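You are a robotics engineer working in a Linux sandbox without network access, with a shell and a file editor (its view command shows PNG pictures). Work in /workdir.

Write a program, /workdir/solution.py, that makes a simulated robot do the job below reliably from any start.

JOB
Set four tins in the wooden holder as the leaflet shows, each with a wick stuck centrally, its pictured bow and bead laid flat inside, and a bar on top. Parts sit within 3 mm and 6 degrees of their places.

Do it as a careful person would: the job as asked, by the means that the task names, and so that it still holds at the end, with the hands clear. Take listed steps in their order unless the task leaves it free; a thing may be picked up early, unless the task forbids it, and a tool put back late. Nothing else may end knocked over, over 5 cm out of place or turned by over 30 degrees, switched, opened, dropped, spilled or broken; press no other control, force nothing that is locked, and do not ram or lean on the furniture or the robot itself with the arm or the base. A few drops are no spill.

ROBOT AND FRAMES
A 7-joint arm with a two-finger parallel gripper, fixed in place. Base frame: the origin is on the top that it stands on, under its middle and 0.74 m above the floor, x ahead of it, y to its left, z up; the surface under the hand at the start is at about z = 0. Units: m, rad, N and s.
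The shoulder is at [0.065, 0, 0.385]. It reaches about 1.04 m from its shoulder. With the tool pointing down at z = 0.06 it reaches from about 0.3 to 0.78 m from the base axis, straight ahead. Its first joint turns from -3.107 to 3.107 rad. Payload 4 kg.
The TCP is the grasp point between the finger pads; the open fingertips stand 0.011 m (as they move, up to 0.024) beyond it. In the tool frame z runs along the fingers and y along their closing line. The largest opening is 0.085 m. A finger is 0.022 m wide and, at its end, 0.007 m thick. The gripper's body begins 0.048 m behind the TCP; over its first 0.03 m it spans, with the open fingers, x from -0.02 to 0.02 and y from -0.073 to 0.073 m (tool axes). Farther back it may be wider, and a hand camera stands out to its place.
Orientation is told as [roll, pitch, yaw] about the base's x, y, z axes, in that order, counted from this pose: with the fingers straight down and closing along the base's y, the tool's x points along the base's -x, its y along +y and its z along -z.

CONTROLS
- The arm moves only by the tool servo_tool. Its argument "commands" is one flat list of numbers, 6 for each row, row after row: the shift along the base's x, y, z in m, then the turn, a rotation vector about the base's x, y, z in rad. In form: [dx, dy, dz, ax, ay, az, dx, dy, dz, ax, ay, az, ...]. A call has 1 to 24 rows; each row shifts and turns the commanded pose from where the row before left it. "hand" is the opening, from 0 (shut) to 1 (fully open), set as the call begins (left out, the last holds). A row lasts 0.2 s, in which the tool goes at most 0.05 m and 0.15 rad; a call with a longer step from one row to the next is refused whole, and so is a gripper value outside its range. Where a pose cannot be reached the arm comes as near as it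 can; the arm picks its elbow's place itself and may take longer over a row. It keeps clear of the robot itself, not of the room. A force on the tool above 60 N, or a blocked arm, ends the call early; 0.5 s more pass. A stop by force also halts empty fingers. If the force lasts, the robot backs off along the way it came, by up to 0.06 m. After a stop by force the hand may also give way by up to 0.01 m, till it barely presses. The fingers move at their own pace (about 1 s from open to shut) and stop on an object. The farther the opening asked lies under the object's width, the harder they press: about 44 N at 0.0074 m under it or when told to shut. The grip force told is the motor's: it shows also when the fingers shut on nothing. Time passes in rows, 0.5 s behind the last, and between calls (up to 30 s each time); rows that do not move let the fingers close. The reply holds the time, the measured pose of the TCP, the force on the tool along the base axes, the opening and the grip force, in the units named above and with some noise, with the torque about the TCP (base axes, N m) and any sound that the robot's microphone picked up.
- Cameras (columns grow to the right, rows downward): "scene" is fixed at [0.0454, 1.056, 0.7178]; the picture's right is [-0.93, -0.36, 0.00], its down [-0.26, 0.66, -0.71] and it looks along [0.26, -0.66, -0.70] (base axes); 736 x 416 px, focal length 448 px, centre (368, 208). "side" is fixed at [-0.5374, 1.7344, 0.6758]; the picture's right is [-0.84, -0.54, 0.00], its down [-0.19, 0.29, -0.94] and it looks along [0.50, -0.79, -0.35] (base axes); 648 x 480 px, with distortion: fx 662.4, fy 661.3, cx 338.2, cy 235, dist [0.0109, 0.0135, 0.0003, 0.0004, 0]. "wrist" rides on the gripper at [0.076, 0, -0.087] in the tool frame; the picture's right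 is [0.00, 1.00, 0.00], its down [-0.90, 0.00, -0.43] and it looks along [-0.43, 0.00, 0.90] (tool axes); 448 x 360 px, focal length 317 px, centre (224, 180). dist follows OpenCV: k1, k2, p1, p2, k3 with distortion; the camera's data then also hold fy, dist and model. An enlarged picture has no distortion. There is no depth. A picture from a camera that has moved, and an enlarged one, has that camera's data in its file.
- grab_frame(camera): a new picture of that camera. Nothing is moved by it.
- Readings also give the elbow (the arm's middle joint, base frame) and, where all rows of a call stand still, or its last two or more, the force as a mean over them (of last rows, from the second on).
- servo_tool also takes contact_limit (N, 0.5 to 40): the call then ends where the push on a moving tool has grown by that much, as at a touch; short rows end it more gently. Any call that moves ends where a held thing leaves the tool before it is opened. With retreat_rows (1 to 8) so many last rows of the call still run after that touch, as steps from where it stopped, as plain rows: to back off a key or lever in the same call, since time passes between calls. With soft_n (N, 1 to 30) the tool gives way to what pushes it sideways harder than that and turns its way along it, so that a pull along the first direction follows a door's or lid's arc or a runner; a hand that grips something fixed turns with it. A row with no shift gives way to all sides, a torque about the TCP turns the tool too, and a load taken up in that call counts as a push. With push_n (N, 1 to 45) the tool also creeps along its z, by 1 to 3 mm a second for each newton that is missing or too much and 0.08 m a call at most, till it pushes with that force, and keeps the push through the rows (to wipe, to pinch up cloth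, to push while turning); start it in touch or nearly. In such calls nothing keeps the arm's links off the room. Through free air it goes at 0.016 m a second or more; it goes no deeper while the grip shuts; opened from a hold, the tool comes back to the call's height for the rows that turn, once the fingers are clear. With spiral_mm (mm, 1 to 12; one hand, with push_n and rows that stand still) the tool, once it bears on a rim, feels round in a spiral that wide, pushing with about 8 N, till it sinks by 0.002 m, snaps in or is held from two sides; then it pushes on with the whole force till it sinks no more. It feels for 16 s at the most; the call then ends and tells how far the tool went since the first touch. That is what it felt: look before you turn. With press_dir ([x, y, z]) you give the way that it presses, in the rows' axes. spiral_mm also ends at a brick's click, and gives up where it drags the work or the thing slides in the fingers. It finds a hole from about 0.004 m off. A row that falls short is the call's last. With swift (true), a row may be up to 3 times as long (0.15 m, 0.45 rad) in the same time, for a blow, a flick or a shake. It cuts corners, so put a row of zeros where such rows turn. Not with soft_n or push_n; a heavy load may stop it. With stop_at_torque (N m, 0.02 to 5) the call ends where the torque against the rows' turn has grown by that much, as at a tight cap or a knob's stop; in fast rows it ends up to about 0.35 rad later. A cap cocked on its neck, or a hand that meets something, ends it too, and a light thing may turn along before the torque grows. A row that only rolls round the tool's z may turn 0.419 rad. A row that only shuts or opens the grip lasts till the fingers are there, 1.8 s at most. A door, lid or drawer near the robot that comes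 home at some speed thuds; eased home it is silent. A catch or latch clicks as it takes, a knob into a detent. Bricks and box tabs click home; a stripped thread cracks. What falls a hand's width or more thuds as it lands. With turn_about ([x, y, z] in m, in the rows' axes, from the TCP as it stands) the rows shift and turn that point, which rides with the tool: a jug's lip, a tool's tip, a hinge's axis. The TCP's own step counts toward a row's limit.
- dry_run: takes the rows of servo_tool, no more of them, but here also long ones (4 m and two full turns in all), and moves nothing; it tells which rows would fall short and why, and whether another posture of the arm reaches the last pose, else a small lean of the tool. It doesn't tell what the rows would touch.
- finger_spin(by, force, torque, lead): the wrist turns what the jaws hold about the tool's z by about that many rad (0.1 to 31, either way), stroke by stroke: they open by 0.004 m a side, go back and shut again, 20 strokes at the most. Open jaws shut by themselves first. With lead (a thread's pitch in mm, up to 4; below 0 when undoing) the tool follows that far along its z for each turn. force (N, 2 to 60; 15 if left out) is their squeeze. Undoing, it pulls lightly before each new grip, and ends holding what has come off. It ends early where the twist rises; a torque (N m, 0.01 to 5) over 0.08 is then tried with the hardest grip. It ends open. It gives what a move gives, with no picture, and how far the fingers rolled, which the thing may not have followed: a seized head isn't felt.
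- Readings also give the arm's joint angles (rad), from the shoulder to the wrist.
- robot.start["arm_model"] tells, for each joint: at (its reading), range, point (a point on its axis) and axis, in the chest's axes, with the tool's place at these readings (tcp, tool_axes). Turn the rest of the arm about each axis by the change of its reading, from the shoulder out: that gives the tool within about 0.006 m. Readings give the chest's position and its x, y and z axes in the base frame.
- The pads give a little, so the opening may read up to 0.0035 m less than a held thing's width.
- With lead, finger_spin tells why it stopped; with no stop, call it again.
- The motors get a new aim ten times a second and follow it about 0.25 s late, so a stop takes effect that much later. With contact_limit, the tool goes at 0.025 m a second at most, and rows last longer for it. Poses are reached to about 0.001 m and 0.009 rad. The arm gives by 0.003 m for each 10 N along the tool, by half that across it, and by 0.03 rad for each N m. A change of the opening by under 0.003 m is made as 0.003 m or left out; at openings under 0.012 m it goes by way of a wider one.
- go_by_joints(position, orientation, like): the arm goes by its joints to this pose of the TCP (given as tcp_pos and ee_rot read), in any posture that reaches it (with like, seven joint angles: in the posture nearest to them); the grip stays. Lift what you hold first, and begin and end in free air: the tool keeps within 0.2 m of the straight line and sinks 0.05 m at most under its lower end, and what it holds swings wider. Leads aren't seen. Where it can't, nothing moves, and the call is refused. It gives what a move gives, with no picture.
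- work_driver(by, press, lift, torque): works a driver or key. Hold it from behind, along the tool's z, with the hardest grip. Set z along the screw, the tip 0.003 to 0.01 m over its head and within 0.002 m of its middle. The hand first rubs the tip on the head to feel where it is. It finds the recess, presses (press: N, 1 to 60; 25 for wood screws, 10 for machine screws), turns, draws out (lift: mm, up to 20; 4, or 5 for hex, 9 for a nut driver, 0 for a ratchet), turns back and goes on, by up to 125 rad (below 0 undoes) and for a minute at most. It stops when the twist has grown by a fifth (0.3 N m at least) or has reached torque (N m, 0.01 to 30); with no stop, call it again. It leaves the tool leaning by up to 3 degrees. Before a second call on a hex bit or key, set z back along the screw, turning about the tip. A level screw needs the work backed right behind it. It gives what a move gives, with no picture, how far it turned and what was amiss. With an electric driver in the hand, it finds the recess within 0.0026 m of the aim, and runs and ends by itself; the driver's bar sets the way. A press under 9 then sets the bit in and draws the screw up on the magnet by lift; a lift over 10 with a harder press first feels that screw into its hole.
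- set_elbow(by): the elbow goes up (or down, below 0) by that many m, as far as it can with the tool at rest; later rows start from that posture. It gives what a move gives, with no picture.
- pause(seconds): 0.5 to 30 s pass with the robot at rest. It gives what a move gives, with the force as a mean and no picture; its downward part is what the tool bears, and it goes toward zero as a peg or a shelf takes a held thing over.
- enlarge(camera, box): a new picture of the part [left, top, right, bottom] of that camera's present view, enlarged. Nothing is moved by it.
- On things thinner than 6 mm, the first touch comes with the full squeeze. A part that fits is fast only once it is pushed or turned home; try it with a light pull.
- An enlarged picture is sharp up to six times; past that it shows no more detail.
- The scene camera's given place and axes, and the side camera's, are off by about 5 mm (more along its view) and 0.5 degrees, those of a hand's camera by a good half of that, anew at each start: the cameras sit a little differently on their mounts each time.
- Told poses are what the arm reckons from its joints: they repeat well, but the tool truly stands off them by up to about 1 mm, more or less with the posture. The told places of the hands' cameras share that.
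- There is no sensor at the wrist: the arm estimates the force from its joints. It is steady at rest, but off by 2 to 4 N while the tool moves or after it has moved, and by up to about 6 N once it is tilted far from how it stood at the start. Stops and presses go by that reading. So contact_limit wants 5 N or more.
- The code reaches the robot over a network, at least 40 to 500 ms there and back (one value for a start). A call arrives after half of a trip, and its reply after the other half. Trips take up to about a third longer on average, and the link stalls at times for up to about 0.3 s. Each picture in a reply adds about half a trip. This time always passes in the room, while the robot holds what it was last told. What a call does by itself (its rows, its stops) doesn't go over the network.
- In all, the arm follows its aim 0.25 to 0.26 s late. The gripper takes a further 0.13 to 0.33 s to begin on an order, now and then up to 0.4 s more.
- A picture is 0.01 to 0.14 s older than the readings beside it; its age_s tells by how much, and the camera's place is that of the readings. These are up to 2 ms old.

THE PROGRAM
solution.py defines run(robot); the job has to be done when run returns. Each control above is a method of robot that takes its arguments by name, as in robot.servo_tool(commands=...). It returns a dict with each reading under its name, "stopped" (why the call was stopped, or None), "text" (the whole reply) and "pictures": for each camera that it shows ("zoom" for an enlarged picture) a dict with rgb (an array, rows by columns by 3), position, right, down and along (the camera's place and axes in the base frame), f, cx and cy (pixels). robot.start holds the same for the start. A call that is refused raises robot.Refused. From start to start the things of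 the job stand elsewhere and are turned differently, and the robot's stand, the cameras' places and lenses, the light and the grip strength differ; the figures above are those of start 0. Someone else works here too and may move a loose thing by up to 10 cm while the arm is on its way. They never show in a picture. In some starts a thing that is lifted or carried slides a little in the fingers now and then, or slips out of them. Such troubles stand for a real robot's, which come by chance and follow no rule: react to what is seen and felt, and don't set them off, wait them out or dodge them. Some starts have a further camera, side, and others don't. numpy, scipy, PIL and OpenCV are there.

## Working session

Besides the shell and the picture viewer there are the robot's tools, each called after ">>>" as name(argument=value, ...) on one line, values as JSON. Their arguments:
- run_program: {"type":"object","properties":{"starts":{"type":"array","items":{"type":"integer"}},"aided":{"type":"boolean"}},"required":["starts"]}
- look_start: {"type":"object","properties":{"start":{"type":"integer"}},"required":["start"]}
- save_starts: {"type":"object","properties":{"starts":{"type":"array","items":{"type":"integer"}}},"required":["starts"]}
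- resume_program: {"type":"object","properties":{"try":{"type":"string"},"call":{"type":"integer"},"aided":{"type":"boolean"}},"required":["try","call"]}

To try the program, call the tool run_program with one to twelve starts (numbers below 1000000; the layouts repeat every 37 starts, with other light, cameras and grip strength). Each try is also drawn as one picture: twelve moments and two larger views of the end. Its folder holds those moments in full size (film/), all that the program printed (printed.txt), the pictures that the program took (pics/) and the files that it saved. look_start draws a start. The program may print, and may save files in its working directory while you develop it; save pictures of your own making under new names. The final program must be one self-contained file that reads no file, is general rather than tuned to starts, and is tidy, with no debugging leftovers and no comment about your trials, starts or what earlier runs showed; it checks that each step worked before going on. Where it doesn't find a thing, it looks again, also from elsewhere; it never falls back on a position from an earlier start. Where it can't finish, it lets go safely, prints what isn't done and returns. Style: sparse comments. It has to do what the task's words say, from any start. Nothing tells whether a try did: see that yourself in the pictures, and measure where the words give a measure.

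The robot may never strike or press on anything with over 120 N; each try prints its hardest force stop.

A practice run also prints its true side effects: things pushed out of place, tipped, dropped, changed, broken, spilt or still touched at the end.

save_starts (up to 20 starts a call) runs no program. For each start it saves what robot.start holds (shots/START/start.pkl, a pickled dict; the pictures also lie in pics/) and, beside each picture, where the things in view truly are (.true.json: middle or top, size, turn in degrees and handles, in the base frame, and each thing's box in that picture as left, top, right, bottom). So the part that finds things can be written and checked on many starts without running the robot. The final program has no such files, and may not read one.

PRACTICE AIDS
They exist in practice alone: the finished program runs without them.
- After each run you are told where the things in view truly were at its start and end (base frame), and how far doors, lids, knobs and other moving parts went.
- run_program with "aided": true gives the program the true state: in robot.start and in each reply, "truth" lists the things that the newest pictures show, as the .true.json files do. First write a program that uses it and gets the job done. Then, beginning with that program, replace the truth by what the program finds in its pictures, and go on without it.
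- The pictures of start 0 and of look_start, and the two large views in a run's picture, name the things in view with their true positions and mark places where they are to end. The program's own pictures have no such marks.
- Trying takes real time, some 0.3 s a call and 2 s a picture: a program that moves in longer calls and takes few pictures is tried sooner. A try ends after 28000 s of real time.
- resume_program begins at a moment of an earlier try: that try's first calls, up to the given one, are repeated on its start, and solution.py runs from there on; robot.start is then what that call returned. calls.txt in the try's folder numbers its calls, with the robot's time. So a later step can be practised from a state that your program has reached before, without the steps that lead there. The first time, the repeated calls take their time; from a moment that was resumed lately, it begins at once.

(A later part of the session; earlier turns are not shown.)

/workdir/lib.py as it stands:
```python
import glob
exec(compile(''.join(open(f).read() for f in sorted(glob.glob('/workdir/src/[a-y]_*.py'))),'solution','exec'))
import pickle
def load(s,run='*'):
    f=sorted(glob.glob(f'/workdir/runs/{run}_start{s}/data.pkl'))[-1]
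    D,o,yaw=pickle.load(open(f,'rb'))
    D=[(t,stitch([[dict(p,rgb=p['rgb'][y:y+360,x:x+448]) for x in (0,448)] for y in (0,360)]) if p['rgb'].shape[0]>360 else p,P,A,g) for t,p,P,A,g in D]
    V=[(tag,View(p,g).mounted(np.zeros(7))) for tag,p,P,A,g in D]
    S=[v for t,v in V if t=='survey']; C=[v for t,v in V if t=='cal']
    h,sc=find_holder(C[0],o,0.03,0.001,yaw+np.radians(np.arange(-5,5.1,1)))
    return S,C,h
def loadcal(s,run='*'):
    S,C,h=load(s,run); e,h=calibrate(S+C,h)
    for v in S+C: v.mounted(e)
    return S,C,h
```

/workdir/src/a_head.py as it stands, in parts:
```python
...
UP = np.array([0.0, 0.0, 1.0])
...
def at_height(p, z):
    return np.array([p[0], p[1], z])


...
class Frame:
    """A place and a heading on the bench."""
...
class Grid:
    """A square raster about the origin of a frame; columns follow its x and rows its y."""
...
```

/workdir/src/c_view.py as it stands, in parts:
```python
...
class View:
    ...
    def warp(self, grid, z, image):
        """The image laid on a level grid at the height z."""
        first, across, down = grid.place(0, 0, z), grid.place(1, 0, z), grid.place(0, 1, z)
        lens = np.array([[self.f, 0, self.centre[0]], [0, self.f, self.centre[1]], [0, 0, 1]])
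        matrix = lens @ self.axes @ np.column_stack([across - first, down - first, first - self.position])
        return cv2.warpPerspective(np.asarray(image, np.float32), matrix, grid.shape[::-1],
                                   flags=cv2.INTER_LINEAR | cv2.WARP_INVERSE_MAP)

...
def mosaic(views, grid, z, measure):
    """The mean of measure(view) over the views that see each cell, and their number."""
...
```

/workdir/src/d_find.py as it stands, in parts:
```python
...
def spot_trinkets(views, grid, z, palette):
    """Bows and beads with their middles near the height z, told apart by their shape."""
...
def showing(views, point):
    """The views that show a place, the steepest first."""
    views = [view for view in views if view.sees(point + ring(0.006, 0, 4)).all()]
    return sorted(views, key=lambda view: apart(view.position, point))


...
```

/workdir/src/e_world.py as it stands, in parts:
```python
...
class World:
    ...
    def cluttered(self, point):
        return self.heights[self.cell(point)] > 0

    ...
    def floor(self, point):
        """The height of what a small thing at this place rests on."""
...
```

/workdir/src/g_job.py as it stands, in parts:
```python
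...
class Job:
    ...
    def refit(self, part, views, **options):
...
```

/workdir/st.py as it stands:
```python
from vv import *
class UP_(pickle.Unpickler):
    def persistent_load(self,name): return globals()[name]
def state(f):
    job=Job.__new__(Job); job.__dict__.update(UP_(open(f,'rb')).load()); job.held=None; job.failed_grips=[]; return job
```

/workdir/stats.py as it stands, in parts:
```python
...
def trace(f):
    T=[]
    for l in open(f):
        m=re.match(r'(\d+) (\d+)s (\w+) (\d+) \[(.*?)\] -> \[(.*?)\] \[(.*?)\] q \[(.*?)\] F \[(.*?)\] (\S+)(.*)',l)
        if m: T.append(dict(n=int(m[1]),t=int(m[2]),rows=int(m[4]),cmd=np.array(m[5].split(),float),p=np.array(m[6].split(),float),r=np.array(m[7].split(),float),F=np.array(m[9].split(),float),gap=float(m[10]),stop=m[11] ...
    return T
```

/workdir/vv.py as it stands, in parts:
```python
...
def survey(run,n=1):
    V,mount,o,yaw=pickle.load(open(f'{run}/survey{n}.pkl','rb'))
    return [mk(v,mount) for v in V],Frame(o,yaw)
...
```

View /workdir/runs/095_start4/film.png

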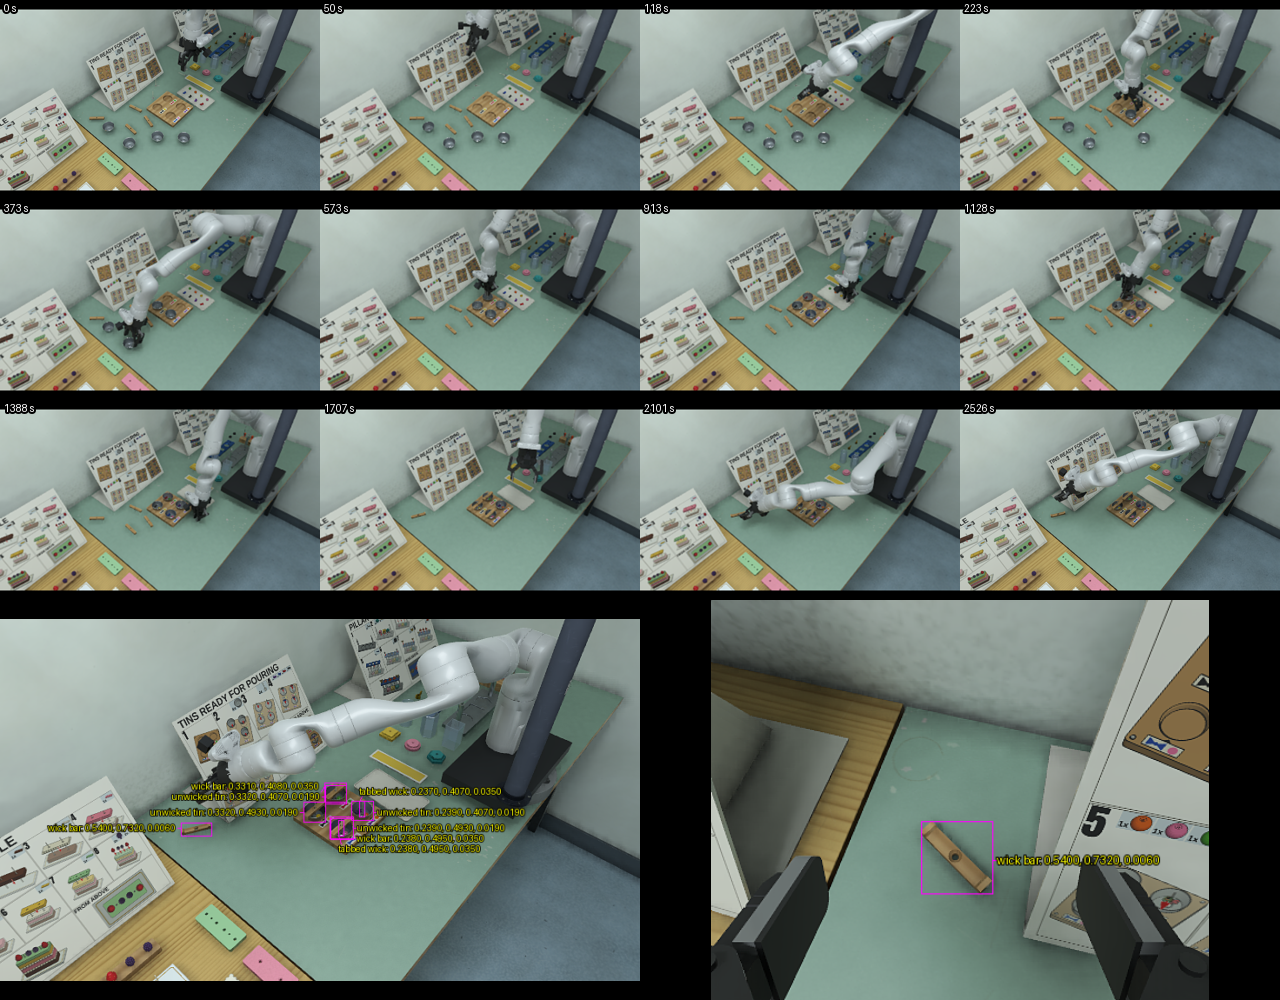

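```bash
cd /workdir && SKIP='glide|took|STOP' ./cl 095 18 1698 2114 170; SKIP='glide|took|STOP' ./cl 095 14 1503 1790 170 | head -30; SKIP='glide|took|STOP|feel|look' ./cl 095 1 2612 3070 170 | grep -A9 STOCK | head -40
```

```text
1698s I #189 2 | tin [ 0.19 -0.08] m0.07 t0 | wick [-1.49 0.37] m0.58 t0 | bow [11.7 -0.29] -0.6 m0.90 t0 | bead [-14.42 -0.57] m0.69 t0 | bar [-0.57 -0.6 ] m0.31 t0
1698s W dislodge bar [195.89 349.25 0. ] yaw 164.2 sc 0.99 
1698s W rake bar [195.89 349.25 0. ] yaw 164.2 sc 0.99 
1711s feel [ -0. -0. -10.] True z 37.2 F [ 1.9 -1.8 1.2]
1782s STOCK 940 
 bar [190.55 345.79 0. ] yaw 164.4 sc 0.97
1810s W examined bar [189.94 345.33 0. ] yaw 164.5 sc 0.98 flat True [ 0.02 -0.01 1. ] TRUE [190.49 346.12 6. ] yaw -106 tilt 0
1810s W dislodge bar [189.94 345.33 0. ] yaw 164.5 sc 0.98 
1810s W rake bar [189.94 345.33 0. ] yaw 164.5 sc 0.98 
1822s feel [ -0. -0. -10.] True z 36.3 F [ 2.4 -2. 3.1]
1909s STOCK 1012 
 bar [181.26 346.53 0. ] yaw 164.2 sc 0.95
1933s W examined bar [181.55 347.56 0. ] yaw 164.3 sc 1.00 flat True [-0. 0. 1.] TRUE [181.49 347.11 6. ] yaw -106 tilt 0
1933s W dislodge bar [181.55 347.56 0. ] yaw 164.3 sc 1.00 
1933s W rake bar [181.55 347.56 0. ] yaw 164.3 sc 1.00 
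1943s feel [ -0. -0. -10.] True z 36.3 F [ 1.7 -2.3 1.3]
1974s UNFLIP [0.915, 0.138, -0.07, 2.227, -0.195, 1.19, 2.786]
2019s STOCK 1079 
 bar [170.33 339.48 0. ] yaw 164.4 sc 0.98
2046s W examined bar [169.53 339.78 0. ] yaw 164.4 sc 0.99 flat True [ 0. -0. 1.] TRUE [170.49 340.11 6. ] yaw -106 tilt 0
2046s PLAN 3 bar [169.53 339.78 0. ] yaw 164.4 sc 0.99 cost 1.87 direct False lean [ 37. -10. 0.] twist 0.24 w 0.085
2051s look #199 bar [170.8 339.67 0. ] yaw 164.2 sc 1.00 d [ 1.26 -0.11] -0.1 TRUE [170.49 340.11 6. ] yaw -106 tilt 0
2054s feel [ 2.7 8.76 -10.99] False z 20.1 F [ 1.6 -2.7 -0.1]
2069s feel [ -0.22 -0.22 -10.3 ] False z 20.1 F [ 0.8 -3.2 -0.2]
2073s parked
2073s PLAN 3 bar [-180. 100. 0.] yaw -180.0 sc 1.00 cost 0.0 twist -1.49 w 0.026
2080s look #200 bar [-179.4 99.12 0. ] yaw 179.8 sc 1.00 d [ 0.6 -0.88] -0.2 TRUE [-179.42 99.99 6. ] yaw -90 tilt 0
2084s feel [ -0.38 0.04 -13.45] False z 28.3 F [ 0.3 -0.9 0.3]
2094s look #201 tin [-45.71 -43.19 6. ] yaw 0.0 sc 1.00 d [-0.02 0.57] 0.0 TRUE [-46.37 -43.97 19. ] yaw 2 tilt 0
2094s look #202 bar [-46.25 -42.64 72.1 ] yaw -90.5 sc 0.78 d [0.58 0.12] -0.1 TRUE [-46.37 -43.97 77. ] yaw 0 tilt 0
2105s feel [ -0. -0. -32.9] False z 60.8 F [ 1.7 -0.6 1. ]
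2114s I #205 3 | tin [ 0.07 -0.74] m0.25 t0 | wick [-1.7 -0.32] m0.61 t0 | bow [10.84 -0.64] -1.4 m0.92 | bead [-14.04 -0.44] m0.51 | bar [-0.9 -0.89] 0.2 m0.42 t0
1503s I #191 2 | tin [-0.03 0.19] m0.06 t0 | wick [-1.34 0.63] m0.49 | bow [10.76 0.52] -1.6 m0.97 t6 | bead [-13.66 -0.22] m0.37 t0 | bar [-0.96 0.54] -0.3 m0.37 t0
1503s W dislodge bar [211.07 289.56 0. ] yaw 156.5 sc 1.00 
1503s W rake bar [211.07 289.56 0. ] yaw 156.5 sc 1.00 
1515s feel [ -0. -0. -10.] True z 37.6 F [-0.5 -0.1 1.7]
1579s STOCK 886 
 bar [198.67 283.87 0. ] yaw 156.5 sc 0.96
1604s W examined bar [198.33 283.73 0. ] yaw 156.6 sc 0.98 flat True [-0. 0. 1.] TRUE [197.28 283.02 6. ] yaw 67 tilt 0
1604s W dislodge bar [198.33 283.73 0. ] yaw 156.6 sc 0.98 
1604s W rake bar [198.33 283.73 0. ] yaw 156.6 sc 0.98 
1616s feel [ -0. -0. -10.] True z 38.0 F [ 0.4 -1.2 1.1]
1635s UNFLIP [1.051, 0.288, 0.127, 2.009, 0.431, 1.072, -2.22]
1701s STOCK 955 
 bar [189.51 282.01 0. ] yaw 156.6 sc 0.96
1727s W examined bar [188.75 281.78 0. ] yaw 156.6 sc 0.98 flat True [-0. 0. 1.] TRUE [188.28 281.02 6. ] yaw 67 tilt 0
1727s PLAN 3 bar [188.75 281.78 0. ] yaw 156.6 sc 0.98 cost 1.6 direct False lean [ 28. -12. 0.] twist 0.03 w 0.085
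1732s look #198 bar [189.23 281.58 0. ] yaw 156.6 sc 1.00 d [ 0.48 -0.2 ] -0.0 TRUE [188.28 281.02 6. ] yaw 67 tilt 0
1736s feel [ 2.62 6.55 -12.24] False z 19.7 F [ 0. -0.1 1.2]
1748s feel [-0.18 0.08 -9.6 ] False z 19.6 F [-0.4 -0.5 1.3]
1752s parked
1752s PLAN 3 bar [-180. 60. 0.] yaw -180.0 sc 1.00 cost 0.0 twist 1.56 w 0.026
1761s look #199 bar [-179.67 59.8 0. ] yaw -179.8 sc 1.00 d [ 0.33 -0.2 ] 0.2 TRUE [-179.72 59.01 6. ] yaw 90 tilt 0
1764s feel [ 0.55 -0.12 -14.06] False z 28.6 F [ 0.2 -0.5 0. ]
1773s look #200 tin [-46.46 -42.85 6. ] yaw 0.0 sc 1.00 d [-0.33 0.29] 0.0 TRUE [-47.72 -43.98 19. ] yaw -152 tilt 0
1773s look #201 bar [-46.72 -41.99 71.7 ] yaw 89.6 sc 0.78 d [0.2 1.71] -0.2 TRUE [-46.72 -44.98 76. ] yaw 0 tilt 0
1779s feel [ -0. -0. -33.3] False z 60.9 F [0.3 0.2 0. ]
1788s I #204 3 | tin [-0.09 -0.27] m0.09 t0 | wick [-2.02 -0.4 ] m0.69 t0 | bow [11.43 -0.13] 0.1 m0.84 | bead [-13.74 -0.06] m0.38 | bar [-1.29 -1.91] -0.2 m0.77 t0
2612s STOCK 1314 
 bar [-152.24 152.74 0. ] yaw 118.7 sc 0.98 
 bar [-243.47 147.67 0. ] yaw 99.9 sc 0.97 
 bar [262.77 223.08 0. ] yaw 131.9 sc 0.97 
 bar [ 86.43 250.92 0. ] yaw 146.9 sc 0.95 
 wick [-180.98 20.36 0. ] yaw -0.0 ax [ 0.01 -0. 1. ] sc 0.97 
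 bead [-59.58 160.36 0. ] yaw -102.5 sc 0.85 
 bead [ 56.81 -199.36 4. ] yaw -173.8 sc 0.83 
 bead [ 14.96 -199.37 4. ] yaw -57.8 sc 0.82
2638s I #156 1 | tin [-0.22 0.27] m0.11 t0
--
2885s STOCK 1441 
 bar [-152.01 152.71 0. ] yaw 119.0 sc 0.98 
 bar [-243.37 147.6 0. ] yaw 100.0 sc 0.97 
 bar [ 86.38 250.59 0. ] yaw 147.0 sc 0.96 
 bar [263.13 222.63 0. ] yaw 131.9 sc 0.94 
 bead [-59.63 160.2 0. ] yaw 137.2 sc 0.84 
 bead [ 14.71 -199.11 4. ] yaw -108.5 sc 0.83 
 bead [ 56.87 -199.11 4. ] yaw -98.9 sc 0.83
2907s I #176 0 | tin [-0.34 -0.3 ] m0.15 t0 | wick [-2.54 -0.01] m0.85 | bow [10.55 -0.57] 0.7 m0.88 t0 | bead [-14.48 -0.71] m0.67 t0
2912s I #178 1 | tin [-0.17 0.08] m0.06 t0 | wick [-1.71 0.62] m0.61 t0
--
3044s STOCK 1507 
 bar [-152.16 152.8 0. ] yaw 118.7 sc 0.99 
 bar [ 86.3 250.4 0. ] yaw 146.9 sc 0.99 
 bar [-243.41 147.41 0. ] yaw 100.0 sc 0.98 
 bar [262.76 223.02 0. ] yaw 131.7 sc 0.97 
 bead [-59.59 160.35 0. ] yaw -115.0 sc 0.85 
 bead [ 57. -199.3 4. ] yaw -133.5 sc 0.84 
 bead [ 15.13 -199.32 4. ] yaw -78.6 sc 0.83
3065s I #184 0 | tin [-0.29 -0.35] m0.15 t0 | wick [-2.51 -0.09] m0.84 | bow [10.62 -0.63] 0.7 m0.68 t0 | bead [-14.46 -0.76] m0.67 t0
!! Stopping: dev time limit
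```

```bash
cd /workdir && cat tr; python - <<'E'
from stats import *
T=trace('runs/095_start18/trace.txt')
for t in T:
    if 1705<=t['t']<=1722 or 1818<=t['t']<=1830: print(t['n'],t['t'],t['rows'],t['cmd'][:3],t['p'],t['r'],t['F'],t['stop'][:30])
E
python - <<'E'
from vv import *
V,h=survey('runs/095_start1',8) if 0 else (None,None)
import glob
print(sorted(glob.glob('runs/095_start1/survey*')))
E
```

```text
#!/bin/bash
cat runs/$1_start$2/trace.txt | tr -s ' ' | sed 's/servo //; s/\[ /[/g; s/\. / /g; s/\.\]/]/g; s/ \]/]/g' | awk -v m=${5:-0} "\$1>=$3 && \$1<=$4 && (\$3>=m || \$3!~/^[0-9]/)" | cut -c1-190
1297 1706 19 [165.4 413.8 -33.4] [478.7 793.6  66.3] [    0.   666. -2096.] [ 2. -3.  1.]  
1298 1708 3 [  0.6   0.1 -25.5] [479.1 794.   40.1] [    0.   666. -2095.] [ 2. -3.  1.]  
1299 1708 1 [ 0.1 -0.1  0.3] [479.2 793.9  40.2] [    0.   666. -2096.] [ 2. -3.  1.]  
1300 1710 4 [  0.   0. -10.] [480.3 795.1  35.2] [    0.   670. -2096.] [ 1. -4.  5.]  
1301 1711 1 [0. 0. 5.] [480.  793.6  36.1] [    0.   667. -2096.] [ 2. -2.  1.]  
1302 1713 1 [ 0.  0. -1.] [480.1 793.6  35.3] [    0.   667. -2096.] [ 2. -2.  1.]  
1303 1716 13 [-50.  -33.1   0. ] [429.4 761.2  34.9] [    0.   667. -2096.] [ 1. -3. -0.]  
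1304 1717 3 [ 0.  0. 40.] [430.4 760.4  74.3] [    0.   665. -2095.] [ 1. -2.  1.]  
1305 1720 1 [0. 0. 0.] [430.2 761.2  74.6] [    0.   665. -2096.] [ 1. -2.  1.]  
1306 1722 8 [  0.    0.  234.3] [430.4 760.7 308.9] [    2.   663. -2096.] [ 1. -2. -1.]  
1408 1818 1 [ 0.3 -0.2  0.2] [474.4 790.   42.3] [    3.   661. -2089.] [ 1. -2.  2.]  
1409 1818 1 [-0.5 -0.1 -0.4] [472.8 790.3  41.2] [    5.   661. -2087.] [ 2. -1.  1.]  
1410 1819 1 [ 0.3 -0.3  0.1] [473.6 789.4  42.3] [    5.   661. -2089.] [ 2. -2.  0.]  
1411 1821 4 [  0.   0. -10.] [474.3 790.4  35.2] [    4.   665. -2089.] [ 1. -3.  4.]  
1412 1822 1 [0.  0.  2.9] [473.9 790.2  35.2] [    5.   663. -2089.] [ 2. -2.  3.]  
1413 1822 1 [ 0.  0. -1.] [473.8 790.2  35.2] [    5.   663. -2089.] [ 2. -2.  4.]  
1414 1826 13 [-50.  -33.1   0. ] [424.5 757.5  34.1] [    5.   663. -2087.] [ 2. -1. -0.]  
1415 1827 3 [ 0.  0. 40.] [424.2 757.3  73.4] [    5.   661. -2089.] [ 2. -4. -0.]  
1416 1829 1 [0. 0. 0.] [424.3 757.5  73.8] [    5.   663. -2089.] [ 2. -4. -0.]  
['runs/095_start1/survey1.pkl', 'runs/095_start1/survey2.pkl', 'runs/095_start1/survey3.pkl', 'runs/095_start1/survey4.pkl', 'runs/095_start1/survey5.pkl', 'runs/095_start1/survey6.pkl', 'runs/095_start1/survey7.pkl', 'runs/095_start1/survey8.pkl', 'runs/095_start1/survey9.pkl']
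```

```bash
cd /workdir && grep -n "^def \|^class \|    def " src/d_find.py src/c_view.py | cut -c1-170; sed -n '/^def spot_trinkets/,/^def sees_through/p' src/d_find.py
```

```text
src/d_find.py:4:class Part:
src/d_find.py:15:    def frame(self):
src/d_find.py:19:    def middle(self):
src/d_find.py:23:    def lying(self):
src/d_find.py:27:    def leaning(self):
src/d_find.py:31:class Palette:
src/d_find.py:34:    def __init__(self, views, holder):
src/d_find.py:38:        def middle(mask):
src/d_find.py:50:    def off(view, tone):
src/d_find.py:53:    def bare(self, view):
src/d_find.py:56:    def wooden(self, view):
src/d_find.py:59:    def grey(self, view):
src/d_find.py:62:    def creamy(self, view):
src/d_find.py:65:    def gaudy(self, view):
src/d_find.py:79:def mean_under(image, mask):
src/d_find.py:84:def summits(scores, least, spacing):
src/d_find.py:94:def best_turn(step, half, yaws, score):
src/d_find.py:105:def inside(local, half):
src/d_find.py:109:def spot_tins(views, area, palette):
src/d_find.py:118:def spot_bars(views, area, palette, holder):
src/d_find.py:130:def spot_trinkets(views, grid, z, palette):
src/d_find.py:150:def ridge(middle, left, right):
src/d_find.py:157:def spot_standing_wicks(views, area, palette):
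src/d_find.py:177:def spot_lying_wicks(views, area, palette):
src/d_find.py:202:def slid(image, by):
src/d_find.py:207:def rod_marks(view, kind, scale, palette, decoys):
src/d_find.py:225:def spot_rods(views, kind, world):
src/d_find.py:260:def square_to(axis):
src/d_find.py:266:def circle(axis, radius, n):
src/d_find.py:270:def tab_ring(foot, axis, n):
src/d_find.py:274:def loop(points):
src/d_find.py:282:def trace(view, points, tangents, mark, reach):
src/d_find.py:313:def fit_outline(views, model, start, spread, reaches):
src/d_find.py:325:        def misses(y):
src/d_find.py:344:def showing(views, point):
src/d_find.py:350:def tipped(axis, by):
src/d_find.py:356:def stem_line(foot, axis, spots):
src/d_find.py:360:def fit_wick(views, wick, reaches=(0.003, 0.0015, 0.001), lift=0.003, sway=0.03, held=False):
src/d_find.py:362:    def model(x, view):
src/d_find.py:372:def fit_tip(view, wick):
src/d_find.py:376:        def model(x, view):
src/d_find.py:387:def fit_lying_wick(views, wick):
src/d_find.py:397:    def borne_out(points, tangents, mark):
src/d_find.py:418:def fit_rim(views, tin, reaches=(0.005, 0.0025, 0.001)):
src/d_find.py:425:def fit_tin(views, tin):
src/d_find.py:430:    def shown(view):
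src/d_find.py:440:def fit_bar(views, bar):
src/d_find.py:442:    def model(x, view):
src/d_find.py:453:def bar_edges():
src/d_find.py:469:def fit_loose_bar(views, bar):
src/d_find.py:474:        def spin(x):
src/d_find.py:477:        def model(x, view):
src/d_find.py:500:def cover(lobes, place, eye, rays):
src/d_find.py:511:def contour(lobes, part, view, hidden):
src/d_find.py:525:def coloured_like(part, tone, seen, palette):
src/d_find.py:535:def spot_near(view, place, radius, part, palette):
src/d_find.py:551:def gaudy_area(view, place, palette):
src/d_find.py:559:class Silhouette:
src/d_find.py:562:    def __init__(self, views, part, palette, wicks):
src/d_find.py:576:    def shape(self, lobes, x):
src/d_find.py:579:    def fit(self, lobes, starts):
src/d_find.py:584:def lies_face_up(views, bow, palette, wicks):
src/d_find.py:592:def fit_trinket(views, part, palette, wicks=()):
src/d_find.py:599:    def by_outline(start):
src/d_find.py:603:        def model(x, view):
src/d_find.py:620:def sees_through(view, bead):
src/d_find.py:631:def fit_bore(sights):
src/d_find.py:646:        def edginess(points, tangents):
src/c_view.py:3:class View:
src/c_view.py:6:    def __init__(self, picture, gap=None):
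src/c_view.py:14:    def mounted(self, error):
src/c_view.py:27:    def hide(self, points):
src/c_view.py:30:    def project(self, points):
src/c_view.py:34:    def ray_to(self, pixel, z):
src/c_view.py:38:    def scale(self, point):
src/c_view.py:42:    def outline(self, points):
src/c_view.py:46:    def sample(self, points, image=None):
src/c_view.py:53:    def sees(self, points):
src/c_view.py:56:    def warp(self, grid, z, image):
src/c_view.py:65:    def tone(self):
src/c_view.py:71:def stitch(tiles):
src/c_view.py:73:    def join(a, b):
src/c_view.py:81:def mosaic(views, grid, z, measure):
src/c_view.py:91:def ramp(x, low, high):
src/c_view.py:95:def warmth(rgb):
src/c_view.py:99:def holder_pattern(local):
src/c_view.py:106:def find_holder(view, about, half, step, yaws):
src/c_view.py:123:def peak(scores):
src/c_view.py:133:def label_ink(local):
src/c_view.py:140:def find_label(view, holder, k):
src/c_view.py:158:def calibrate(views, holder, level=None):
src/c_view.py:165:    def misses(x):
def spot_trinkets(views, grid, z, palette):
    """Bows and beads with their middles near the height z, told apart by their shape."""
    gaudy, _ = mosaic(views, grid, z, palette.gaudy)
    tones, _ = mosaic(views, grid, z, lambda view: view.tone)
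    blobs, _ = ndimage.label(cv2.morphologyEx(np.uint8(gaudy > 0.5), cv2.MORPH_OPEN, np.ones((3, 3))))
    found = []
    for k, box in enumerate(ndimage.find_objects(blobs), 1):
        mask = ndimage.binary_fill_holes(blobs[box] == k)
        if not 100e-6 < mask.sum() * grid.step ** 2 < 340e-6:
            continue
        cells = np.argwhere(mask)[:, ::-1] + [box[1].start, box[0].start]
        sizes, ways = np.linalg.eigh(np.cov(cells.T * grid.step))
        short, long = np.sqrt(sizes)
        if short > 0.0023 and long < 0.008:
            tone = np.median(tones[box][ndimage.binary_erosion(mask)], axis=0)
            found.append(Part("bow" if long > 1.3 * short else "bead", grid.place(*cells.mean(0)),
                              grid.frame.yaw + heading(ways[:, 0]), tone=tone))
    return found


def ridge(middle, left, right):
    """How much the middle stands out from both its sides, from 0 to 1."""
    weights = np.float32([1, 4, 4])
    strength = np.maximum(((middle - left) * (middle - right)) @ weights, 0)
    return strength / (strength + 0.06 ** 2)


def spot_standing_wicks(views, area, palette):
    """An upright line runs toward the point below the camera in every picture."""
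    grid = Grid(*area, 0.001)
    total, count = 0.0, 0.0
    for view in views:
        pixels = np.float32(np.indices(view.free.shape)[::-1]).transpose(1, 2, 0)
        away = pixels - view.project(at_height(view.position, 0.0))
        side = away[..., ::-1] * [1, -1] / (np.linalg.norm(away, axis=-1, keepdims=True) + 1e-6)
        side = np.float32(side * 0.0025 * view.scale(view.ray_to(view.centre, 0.03)))
        sides = (cv2.remap(view.tone, np.float32(pixels + s * side), None, cv2.INTER_LINEAR,
                           borderMode=cv2.BORDER_REPLICATE) for s in (1, -1))
        lines = cv2.dilate(ridge(view.tone, *sides) * palette.creamy(view), np.ones((3, 3)))
        heights = np.linspace(0.017, 0.052, 6)
        seen = (view.warp(grid, heights[0], view.free) > 0.99) & (view.warp(grid, heights[-1], view.free) > 0.99)
        total = total + seen * np.mean([view.warp(grid, z, lines) for z in heights], axis=0) ** 2
        count = count + seen
    scores = np.float32(total / (count + 0.5))
    return [Part("wick", grid.place(col, row), score=scores[row, col]) for row, col in summits(scores, 0.2, 5)]


def spot_lying_wicks(views, area, palette):
    """Thin, level lines of about a wick's length; either end may be the tab."""
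    found = []
    for view in views:
        grid = Grid(Frame(view.ray_to(view.centre, 0.0)), 0.16, 0.0008)
        tone = view.warp(grid, 0.006, view.tone)
        gate = ndimage.binary_erosion(view.warp(grid, 0.006, view.free) > 0.99, iterations=5)
        gate = gate * view.warp(grid, 0.006, palette.creamy(view))
        patch = Grid(grid.frame, 0.04, grid.step).points(0)
        best, angle = np.zeros(grid.shape, np.float32), np.zeros(grid.shape)
        for yaw in np.radians(np.arange(0, 180, 6)):
            side = unit(yaw + np.pi / 2)[:2] * 0.0024 / grid.step
            lines = ridge(tone, slid(tone, side), slid(tone, -side)) * gate
            along, across = np.moveaxis(Frame(grid.frame.origin, yaw).into(patch), -1, 0)
            scores = (mean_under(lines, (abs(across) < 0.0005) & (abs(along) < 0.021))
                      - 1.5 * mean_under(lines, (abs(across) < 0.0005) & (abs(abs(along) - 0.036) < 0.004)))
            angle = np.where(scores > best, yaw, angle)
            best = np.maximum(best, scores)
        for row, col in summits(best, 0.4, 15):
            middle, axis = grid.place(col, row, 0.006), unit(angle[row, col])
            if abs(area[0].into(middle)).max() < area[1]:
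                found.append(Part("wick", middle - axis * WICK_H / 2, axis=axis, score=best[row, col]))
    return found


def slid(image, by):
    """The image with each pixel taken from so many columns and rows farther on."""
    return cv2.warpAffine(image, np.c_[np.eye(2), -np.asarray(by)], image.shape[1::-1], borderMode=cv2.BORDER_REPLICATE)


def rod_marks(view, kind, scale, palette, decoys):
    """For twelve directions, where a picture shows the middle line of a bar, or a wick's stem away from the decoys."""
    gate, marks = np.float32(palette.wooden(view) if kind == "bar" else palette.creamy(view)), []
    for pixel in view.project(decoys).round().astype(int) if kind == "wick" else ():
        cv2.circle(gate, tuple(pixel.tolist()), int(0.002 * scale), 0, -1)
    for angle in all_round()[:12]:
        along, across = (unit(angle + a)[:2] * 0.001 * scale for a in (0, np.pi / 2))
        if kind == "wick":
            found = ridge(view.tone, slid(view.tone, 2.4 * across), slid(view.tone, -2.4 * across))
        else:
            over, on = (np.sqrt((slid(view.tone, 0.7 * d) - slid(view.tone, -0.7 * d)) ** 2 @ np.float32(EDGE)) for d in (across, along))
            edges = ramp(over - on, 0.03, 0.12)
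            edges = np.max([slid(edges, d * across) for d in (-1.5, -0.75, 0, 0.75, 1.5)], axis=0)
            found = np.minimum(slid(edges, 7 * across), slid(edges, -7 * across))
        marks.append(cv2.dilate(np.float32(found * gate), np.ones((3, 3))))
    return marks


def spot_rods(views, kind, world):
    """Bars or wicks as they may have come to rest, at any slope, on the holder and its tins."""
    if kind == "bar":
        spots, depths, shown = np.linspace(-0.032, 0.032, 13), np.full(13, 0.005), np.linspace(-0.035, 0.035, 12)
        yaws, slopes = np.radians(np.arange(0, 180, 4)), np.radians(np.arange(-48, 49, 8))
    else:  # counted from where it balances
        spots, depths, shown = np.linspace(-0.012, 0.04, 13), np.r_[TAB_R, np.full(12, STEM_R)], np.linspace(-0.002, 0.04, 12)
        yaws, slopes = np.radians(np.arange(0, 360, 5)), np.radians(np.arange(-15, 58, 8))
    grid = Grid(world.holder, 0.13, 0.002)
    relief, cells, decoys = world.relief(grid, 0.0061 if kind == "bar" else 0.003), grid.points(0), world.pale_lines()
    marks = [rod_marks(view, kind, view.scale(grid.frame.origin + 0.025 * UP), world.palette, decoys) for view in views]
    best, axes, middles = np.zeros(grid.shape, np.float32), np.zeros(cells.shape), np.zeros(cells.shape)
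    for yaw in yaws:
        heights = np.array([np.max([slid(relief, spot * np.cos(slope) / grid.step * unit(yaw)[:2]) + depth * np.cos(slope) - spot * np.sin(slope)
                                    for spot, depth in zip(spots, depths)], axis=0) for slope in slopes])
        for slope, height, rests in zip(slopes, heights, (heights < heights.min(0) + 0.0015) & (heights > 0.0075)):
            if not rests.any():
                continue
            axis, score = np.cos(slope) * unit(grid.frame.yaw + yaw) + np.sin(slope) * UP, np.zeros(grid.shape)
            balance = cells + height[..., None] * UP
            points = balance[rests][:, None] + np.outer(shown, axis)
            for view, images in zip(views, marks):
                seen, image = view.sees(points), images[int(round(heading(view.axes[:2] @ axis) / np.pi * 12)) % 12]
                score[rests] += (view.sample(points, image) * seen).sum(1) / np.maximum(seen.sum(1), 7) / len(views)
            better = score > best
            best[better], axes[better], middles[better] = score[better], axis, balance[better]
    found = []
    for cell in summits(best, 0.3, 3)[:8 if kind == "bar" else 30]:
        middle, axis = middles[cell], axes[cell]
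        up = normal(UP - axis[2] * axis)
        found.append(Part("bar", middle - up * BAR_H / 2, heading(axis), up, score=best[cell], flat=False) if kind == "bar"
                     else Part("wick", middle + spots[0] * axis, heading(axis), axis, score=best[cell]))
    return found


def square_to(axis):
    """Two unit vectors at right angles to an axis."""
    first = np.cross(axis, UP if abs(axis[2]) < 0.7 else unit(0))
    return np.array([first, np.cross(axis, first)]) / np.linalg.norm(first)


def circle(axis, radius, n):
    return ring(radius, 0, n)[:, :2] @ square_to(axis)


def tab_ring(foot, axis, n):
    return foot + 0.0008 * axis + circle(axis, TAB_R, n)


def loop(points):
    """A closed curve as points and tangents."""
    return points, np.roll(points, -1, 0) - np.roll(points, 1, 0)


LINE, EDGE, HUE = None, (1, 6, 6), (0.05, 6, 6)


def trace(view, points, tangents, mark, reach):
    """Looks across an outline for a thin LINE, an EDGE or a change of HUE; gives pixels, normals and weights."""
    pixels = view.project(points)
    if not len(points):
        return pixels, pixels, np.zeros(0)
    along = view.project(points + 1e-4 * tangents / np.linalg.norm(tangents, axis=1, keepdims=True)) - pixels
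    scale, step = view.scale(points.mean(0)), 0.0002
    length = np.linalg.norm(along, axis=1)
    normals = along[:, ::-1] * [1, -1] / (length[:, None] + 1e-9)
    pad, n = 13, int(round(reach / step))
    offsets = np.arange(-n - pad, n + pad + 1) * step
    probes = np.float32(np.clip(pixels[:, None] + normals[:, None] * (offsets * scale)[:, None], -9, 9e3))
    tone = cv2.remap(view.tone, probes, None, cv2.INTER_LINEAR)
    usable = cv2.remap(view.free, probes, None, cv2.INTER_LINEAR).min(1) > 0.99
    if mark is LINE:
        middle, side = ndimage.uniform_filter1d(tone, 9, axis=1), ndimage.uniform_filter1d(tone, 3, axis=1)
        strength = ((middle - np.roll(side, 11, 1)) * (middle - np.roll(side, -11, 1))) @ [1, 4, 4]
        usable &= length > 0.17e-4 * scale
    else:
        width = max(2, int(round(1 / scale / step)))
        strength = ((np.roll(tone, width, 1) - np.roll(tone, -width, 1)) ** 2 * mark).sum(-1)
    strength, offsets = np.sqrt(np.maximum(strength, 0))[:, pad - 1:1 - pad], offsets[pad - 1:1 - pad]
    tops = (strength[:, 1:-1] >= strength[:, :-2]) & (strength[:, 1:-1] >= strength[:, 2:])
    k = 1 + np.argmax(tops * strength[:, 1:-1] * (1 - 0.6 * (offsets[1:-1] / reach) ** 2), axis=1)
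    rows = np.arange(len(k))
    a, top, b = (strength[rows, k + d] for d in (-1, 0, 1))
    found = offsets[k] + step * np.clip(0.5 * (b - a) / np.maximum(2 * top - a - b, 1e-9), -1, 1)
    weights = tops[rows, k - 1] * ramp(top, 0.04, 0.14)
    return pixels + normals * (found * scale)[:, None], normals / scale, np.where(usable, weights, np.nan)
< truncated lines 274-310 >
...w: apart(view.position, point))


def tipped(axis, by):
    """The axis tipped by two small angles."""
    axis = axis + np.asarray(by) @ square_to(axis)
    return axis / np.linalg.norm(axis)


def stem_line(foot, axis, spots):
    return foot + np.outer(spots, axis), np.tile(axis, (len(spots), 1)), LINE


def fit_wick(views, wick, reaches=(0.003, 0.0015, 0.001), lift=0.003, sway=0.03, held=False):
    """The wick as the pictures show it, scored by its tab and, unless the fingers hide that, its stem."""
    def model(x, view):
        axis = tipped(wick.axis, x[3:])
        tab = (*loop(tab_ring(x[:3], axis, 32)), EDGE)
        return [tab] if held else [tab, stem_line(x[:3], axis, np.linspace(0.01, WICK_H - 0.003, 16))]

    x, shares = fit_outline(views, model, [*wick.foot, 0, 0], np.array([0.005, 0.005, lift, sway, sway]), reaches)
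    axis = tipped(wick.axis, x[3:])
    return replace(wick, foot=x[:3], axis=axis, yaw=heading(axis) if wick.lying else wick.yaw, score=np.prod(shares))


def fit_tip(view, wick):
    """An upright wick from above. Its tip is the surest mark; the tab helps where the side of the stem shows."""
    marks = [(*loop(ring(STEM_R, WICK_H - 0.0004, 16)), HUE), (*loop(ring(TAB_R, 0.0008, 40)), EDGE)]
    for used in (marks[:1], marks):
        def model(x, view):
            return [(at_height(x, wick.foot[2]) + points, tangents, mark) for points, tangents, mark in used]

        fits = [fit_outline([view], model, wick.foot[:2] + by[:2], np.array([0.002, 0.002]), (0.0012, 0.0008, 0.0005))
                for by in [np.zeros(3), *ring(0.0015, 0, 6)]]
        x, shares = max(fits, key=lambda fit: np.mean(fit[1]) - 30 * apart(fit[0], wick.foot))
        if shares[0] > 0.99:
            break
    return replace(wick, foot=at_height(x, wick.foot[2]), score=ramp(shares[0], 0.4, 1))


def fit_lying_wick(views, wick):
    """Fits the stem, then looks along its line for the tab and the tip."""
    x, shares = fit_outline(views, lambda x, view: [stem_line(x[:3], tipped(wick.axis, x[3:]), np.linspace(-0.016, 0.016, 14))],
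                            [*wick.middle, 0, 0], np.array([0.005, 0.005, 0.003, 0.1, 0.1]), (0.004, 0.002, 0.001))
    middle, axis = x[:3], tipped(wick.axis, x[3:])
    if shares[0] < 0.6 or not 0 < middle[2] < 0.045:
        return replace(wick, score=0.0)
    spots = np.arange(-55, 56) * 0.001
    across = normal(np.cross(axis, UP))

    def borne_out(points, tangents, mark):
        points = (middle + points + spots[:, None, None] * axis).reshape(-1, 3)
        weights = np.array([trace(view, points, np.tile(tangents, (len(spots), 1)), mark, 0.0008)[2] for view in views])
        weights = weights.reshape(len(views), len(spots), -1)
        return np.nansum(weights, (0, 2)) / np.maximum(np.isfinite(weights).sum((0, 2)), 1)

    stem = borne_out(np.zeros((1, 3)), axis[None], LINE)
    tab = borne_out(*loop(tab_ring(np.zeros(3), axis, 16)), EDGE)
    beside = borne_out(np.outer([-0.013, -0.011, 0.011, 0.013], across), np.tile(across, (4, 1)), EDGE)
    options = []
    for way in (1, -1):
        for k in range(11, 44):
            line_from_tab, at = stem[::way][k:], k if way > 0 else -1 - k
            score = (line_from_tab[10:51].mean() * tab[at] * (1 - 0.6 * beside[at])
                     * (1 - 0.8 * line_from_tab[57:65].mean()) * (1 - 0.8 * stem[::way][k - 11:k - 4].mean()))
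            options.append((score, spots[at], way))
    score, spot, way = max(options)
    found = fit_wick(views, replace(wick, foot=middle + spot * axis, axis=way * axis), (0.0015, 0.001), 0.002, 0.05)
    return replace(found, score=score)


def fit_rim(views, tin, reaches=(0.005, 0.0025, 0.001)):
    rim, along = loop(ring(TIN_R, TIN_H - 0.0005, 60))
    x, shares = fit_outline(views, lambda x, view: [(at_height(x, tin.foot[2]) + rim, along, HUE)],
                            tin.foot[:2], np.array([0.01, 0.01]), reaches)
    return replace(tin, foot=at_height(x, tin.foot[2]), score=shares[0])


def fit_tin(views, tin):
    """Finds a tin by its rim. The rim's gleam pulls that fit aside, so the edge of the floor refines it."""
    tin = fit_rim(views, tin)
    edge, along = loop(ring(FLOOR_R, TIN_FLOOR, 72))

    def shown(view):
        eye = view.position - tin.foot - edge
        return np.linalg.norm((edge + eye * (TIN_H - TIN_FLOOR) / eye[:, 2:])[:, :2], axis=1) < TIN_R - 0.0028

    x, _ = fit_outline([view for view in views if view.scale(tin.foot) > 2500 and shown(view).sum() > 20],
                       lambda x, view: [(at_height(x, tin.foot[2]) + edge[shown(view)], along[shown(view)], EDGE)],
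                       tin.foot[:2], np.array([0.0012, 0.0012]), (0.0016, 0.0012, 0.0008))
    return replace(tin, foot=at_height(x, tin.foot[2]))


def fit_bar(views, bar):
    """Fits the edges of a bar's top and its hole."""
    def model(x, view):
        frame, top = Frame(x, x[2]), bar.foot[2] + BAR_H - 0.0008
        sides = frame.out(list(itertools.product(np.linspace(-0.034, 0.034, 16), (-BAR_HALF[1], BAR_HALF[1]))), top)
        ends = frame.out(list(itertools.product((-BAR_HALF[0], BAR_HALF[0]), (-0.004, 0, 0.004))), top)
        return [(sides, np.tile(unit(x[2]), (len(sides), 1)), EDGE), (*loop(frame.out([0, 0], top) + ring(0.0032, 0, 20)), EDGE),
                (ends, np.tile(unit(x[2] + np.pi / 2), (len(ends), 1)), EDGE)]

    x, shares = fit_outline(views, model, [*bar.foot[:2], bar.yaw], np.array([0.01, 0.01, 0.2]), (0.0035, 0.002, 0.001))
    return replace(bar, foot=at_height(x, bar.foot[2]), yaw=x[2], score=min(shares[:2]))


def bar_edges():
    """Points on a bar's edges, from its middle, each with its tangent, its two faces and whether it marks the face."""
    (a, b), c, x, y, z = BAR_HALF, BAR_H / 2, *np.eye(3)
    rows = []
    for s, t in itertools.product((1, -1), repeat=2):
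        for spot in np.linspace(0.003, 0.035, 8):
            under = c if spot > 0.031 else c - 0.003
            rows += [((s * spot, t * b, c - 0.0005), x, t * y, z, 0), ((s * spot, t * b, -under), x, t * y, -z, spot > 0.031)]
        rows += [((s * a, side, t * c), y, s * x, t * z, 0) for side in (-0.003, 0.003)]
        rows += [((s * a, t * b, height), z, s * x, t * y, 0) for height in (-0.003, 0.002)]
        rows += [((s * 0.0315, t * side, -c), y, -z, -z, 1) for side in (0.0015, 0.004)]
    for radius, height, face in ((0.0032, c, z), (0.0055, 0.003 - c, -z)):
        rows += [(point, tangent, face, face, 1) for point, tangent in zip(*loop(ring(radius, height, 16)))]
    return [np.array(column) for column in zip(*rows)]


def fit_loose_bar(views, bar):
    """Fits a bar that may lie on any side, and may lean on something."""
    points, tangents, *faces, marks = bar_edges()
    fits = []
    for quarter, aside in itertools.product(range(4), (0, 0.0035, -0.0035)):
        def spin(x):
            return Rotation.from_euler("xyz", [x[5], x[4], x[3]]).as_matrix().T

        def model(x, view):
            sight = normal(view.position - bar.middle) @ spin(start).T
            shown = np.maximum(faces[0] @ sight, faces[1] @ sight) > 0.5
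            return [(x[:3] + points[k] @ spin(x), tangents[k] @ spin(x), EDGE) for k in (shown & (marks == 0), shown & (marks == 1))]

        start = [*(bar.middle + aside * unit(bar.yaw + np.pi / 2)), bar.yaw, np.arcsin(bar.axis @ unit(bar.yaw)), quarter * np.pi / 2]
        x, shares = fit_outline(views, model, start, np.array([0.01, 0.01, 0.003, 0.2, 0.1, 0.1]), (0.004, 0.0025, 0.0015, 0.001))
        fits.append((shares[0] * (1 + shares[1]) / 2, x, spin(x)[0]))
    score, x, along = max(fits, key=lambda fit: fit[0])
    axis = normal(UP - along[2] * along)
    bar = replace(bar, foot=x[:3] - axis * BAR_H / 2, yaw=x[3], axis=axis, score=np.sqrt(score))
    return replace(bar, flat=abs(x[5]) < 0.25 and not bar.leaning)


# Ellipsoids: middle (x, y, z), half-lengths, and turn about z. A bow's x runs from its tails to its knot.
BOW_LOBES = np.array([[0.0012, 0, 0.004, 0.0029, 0.0024, 0.004, 0]] + [
    [x, side * y, z, a, b, c, side * twist] for side in (1, -1) for x, y, z, a, b, c, twist in (
        (0.0, 0.0064, 0.0037, 0.003, 0.0049, 0.0036, 0.23),
        (0.003, 0.0061, 0.0037, 0.0031, 0.0052, 0.0036, -0.42),
        (-0.0036, 0.0037, 0.0024, 0.0016, 0.0038, 0.0018, 0.85))])
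BEAD_LOBES = np.array([[0, 0, BEAD_MID, BEAD_R - 0.0002, BEAD_R - 0.0002, BEAD_R - 0.0003, 0]])


def cover(lobes, place, eye, rays):
    """How far each ray lies inside the shape, from 0 to 1."""
    frame, depth = Frame(place, place[3]), -np.ones(len(rays))
    for lobe in lobes:
        squash = turn(-UP * (frame.yaw + lobe[6])) / lobe[3:6, None]
        start, ways = squash @ (eye - frame.out(lobe[:2], place[2] + lobe[2])), rays @ squash.T
        miss = np.sqrt(np.maximum(start @ start - (ways @ start) ** 2 / (ways ** 2).sum(1), 0))
        depth = np.maximum(depth, (1 - miss) * lobe[3:6].mean())
    return 0.5 + 0.5 * np.tanh(depth / 0.0004)


def contour(lobes, part, view, hidden):
    """Points and tangents, from the part's foot, of its outline as a view shows it."""
    place, points, tangents = np.append(part.foot, part.yaw), [], []
    for k, lobe in enumerate(lobes):
        stretch, middle = turn(UP * (part.yaw + lobe[6])) * lobe[3:6], part.frame.out(lobe[:2], part.foot[2] + lobe[2])
        eye = np.linalg.solve(stretch, view.position - middle)
        rim, along = loop(middle + circle(eye / np.linalg.norm(eye), 1.0, 24 if len(lobes) > 1 else 60) @ stretch.T)
        shown = cover(np.delete(lobes, k, 0), place, view.position, rim - view.position) < 0.1
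        shown &= view.sample(rim, hidden) < 0.01
        points.append(rim[shown] - part.foot)
        tangents.append(along[shown])
    return np.vstack(points), np.vstack(tangents)


def coloured_like(part, tone, seen, palette):
    """How well each tone matches a bow's or a bead's, from 0 to 1; a black one stands out only by being dark."""
    vivid = np.linalg.norm((part.tone - palette.paper)[1:])
    alike = ramp(np.linalg.norm((tone - part.tone)[..., 1:], axis=-1) / max(vivid, 0.5), 0.55, 0.35)
    if vivid < 0.3:
        darkest, usual = np.percentile(tone[seen][:, 0], [3, 70])
        alike = alike * ramp((tone[..., 0] - darkest) / max(usual - darkest, 0.5), 0.55, 0.35) * (darkest < usual - 0.5)
    return np.maximum(alike, ndimage.binary_fill_holes(alike > 0.5) & (alike <= 0.5))


def spot_near(view, place, radius, part, palette):
    """A bow or a bead, moved to the largest patch of its colour round a place."""
    grid = Grid(Frame(place), radius + 0.002, 0.0005)
    points = grid.points(part.middle[2])
    within = (np.linalg.norm(grid.local, axis=-1) < radius) & view.sees(points)
    if not within.any():
        return part
    alike = coloured_like(part, view.sample(points, view.tone), within, palette) * within
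    blobs, count = ndimage.label(ndimage.binary_opening(alike > 0.5, np.ones((5, 5))))
    if not count:
        return part
    cells = np.argwhere(blobs == 1 + np.bincount(blobs.ravel())[1:].argmax())[:, ::-1]
    yaw = heading(np.linalg.eigh(np.cov(cells.T))[1][:, 0])
    return replace(part, foot=grid.place(*cells.mean(0), part.foot[2]), yaw=yaw)


def gaudy_area(view, place, palette):
    """How much of the floor of a tin is taken up by vivid or dark things."""
    grid = Grid(Frame(place), FLOOR_R, 0.0005)
    points = grid.points(place[2] + TIN_FLOOR + 0.005)
    found = (view.sample(points, palette.gaudy(view)) > 0.5) & view.sees(points) & (np.linalg.norm(grid.local, axis=-1) < FLOOR_R)
    return ndimage.binary_opening(found, np.ones((6, 6))).sum() * grid.step ** 2


class Silhouette:
    """Where pictures show the colour of a bow or a bead; wicks may stand before it."""

    def __init__(self, views, part, palette, wicks):
        self.z, self.sights, self.hidden, alike = part.foot[2], [], {}, [[]]
        points = Grid(Frame(part.foot), 0.018, 0.0005).points(part.middle[2])
        for view in views:
            self.hidden[view] = hidden = np.zeros(view.free.shape, bool)
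            for wick in wicks:
                if apart(wick.foot, view.position) < apart(part.foot, view.position) or wick.lying:
                    hidden |= view.outline(np.vstack([wick.foot + s * wick.axis + ring(0.002, 0, 8) for s in (0.004, WICK_H)]))
            seen = view.sees(points) & (view.sample(points, hidden) < 0.01)
            if seen.sum() >= 300:
                self.sights.append((view.position, (points - view.position)[seen]))
                alike.append(coloured_like(part, view.sample(points, view.tone), seen, palette)[seen])
        self.coloured = np.concatenate(alike)

    def shape(self, lobes, x):
        return np.concatenate([cover(lobes, np.array([x[0], x[1], self.z, x[2]]), *sight) for sight in self.sights])

    def fit(self, lobes, starts):
        return min((least_squares(lambda x: self.shape(lobes, x) - self.coloured, start, x_scale=[0.001, 0.001, 0.1], max_nfev=25)
                    for start in starts), key=lambda fit: fit.cost)


def lies_face_up(views, bow, palette, wicks):
    """On its back a bow holds its tails higher."""
    silhouette, raised = Silhouette(views, bow, palette, wicks), BOW_LOBES.copy()
    raised[[3, 6], 2] += 0.003
    up, down = (silhouette.fit(lobes, [[*bow.foot[:2], bow.yaw]]).cost for lobes in (BOW_LOBES, raised))
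    return down > 1.05 * up


def fit_trinket(views, part, palette, wicks=()):
    """Fits a bow or a bead, by its colour and, in close-ups, its outline."""
    lobes, silhouette = BOW_LOBES if part.kind == "bow" else BEAD_LOBES, Silhouette(views, part, palette, wicks)
    coloured, hidden, shape = silhouette.coloured, silhouette.hidden, partial(silhouette.shape, lobes)
    if not coloured.any():
        return replace(part, score=0.0)

    def by_outline(start):
        curves = {view: contour(lobes, replace(part, foot=at_height(start, part.foot[2]), yaw=start[2]), view, hidden[view])
                  for view in views}

        def model(x, view):
            spin = turn((x[2] - start[2]) * UP).T
            return [(at_height(x, part.foot[2]) + curves[view][0] @ spin, curves[view][1] @ spin, EDGE)]

        x, shares = fit_outline([view for view in views if len(curves[view][0]) > 8], model, start,
                                np.array([0.003, 0.003, 0.15 if part.kind == "bow" else 1e-4]), (0.0015, 0.001, 0.0007))
        return shares[0] * (shape(x) @ coloured) / max(shape(x).sum(), 1), x

    starts = [np.array([*part.foot[:2], part.yaw + a]) for a in ((0, np.pi) if part.kind == "bow" else (0,))]
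    x = silhouette.fit(lobes, starts).x
    if views[0].scale(part.foot) > 4000:
        score, x = max(by_outline(starts[0]), by_outline(x), key=lambda fit: fit[0])
    else:
        score = np.minimum(shape(x), coloured).sum() / np.maximum(shape(x), coloured).sum()
    return replace(part, foot=at_height(x, part.foot[2]), yaw=wrap(x[2]) if part.kind == "bow" else part.yaw, score=score)


def sees_through(view, bead):
```

```bash
cd /workdir && python - <<'E'
from st import *
import glob
f=sorted(glob.glob('runs/095_start1/state_*'),key=lambda s:int(s.split('_')[-1][:-4]))[-1]
job=state(f); w=job.world
V,h=survey('runs/095_start1',8)
p=np.array([0.283,0.582,0.007])
S=showing(V,p)[:4]; print(len(S), w.cluttered(p), w.floor(p))
g=Grid(Frame(p),0.04,0.0004)
rows=[np.hstack([v.warp(g,0.007,v.rgb.astype(np.float32)).clip(0,255) for v in S]), np.hstack([np.dstack([v.warp(g,0.007,np.float32(w.palette.gaudy(v)))*255]*3) for v in S])]
cv2.imwrite('/tmp/a.png',np.vstack(rows)[:,:,::-1].astype(np.uint8))
for z in (0.009,):
    grid=Grid(Frame(p),0.04,0.0008)
    gaudy,_=mosaic(V,grid,z,w.palette.gaudy)
    blobs,n=ndimage.label(cv2.morphologyEx(np.uint8(gaudy > 0.5), cv2.MORPH_OPEN, np.ones((3, 3))))
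    for k in range(1,n+1):
        m=ndimage.binary_fill_holes(blobs==k); c=np.argwhere(m)
        print(m.sum()*0.64,np.sqrt(np.linalg.eigvalsh(np.cov(c.T*0.8))))
    for q in spot_trinkets(V,grid,z,w.palette):
        r=job.refit(replace(q,foot=at_height(q.foot,0)),showing(V,q.foot+0.01*UP)[:4]); print(q.kind,q.foot*1000,r.score)
E
```

```text
4 False 0.0
140.8 [2.09 5.63]
```

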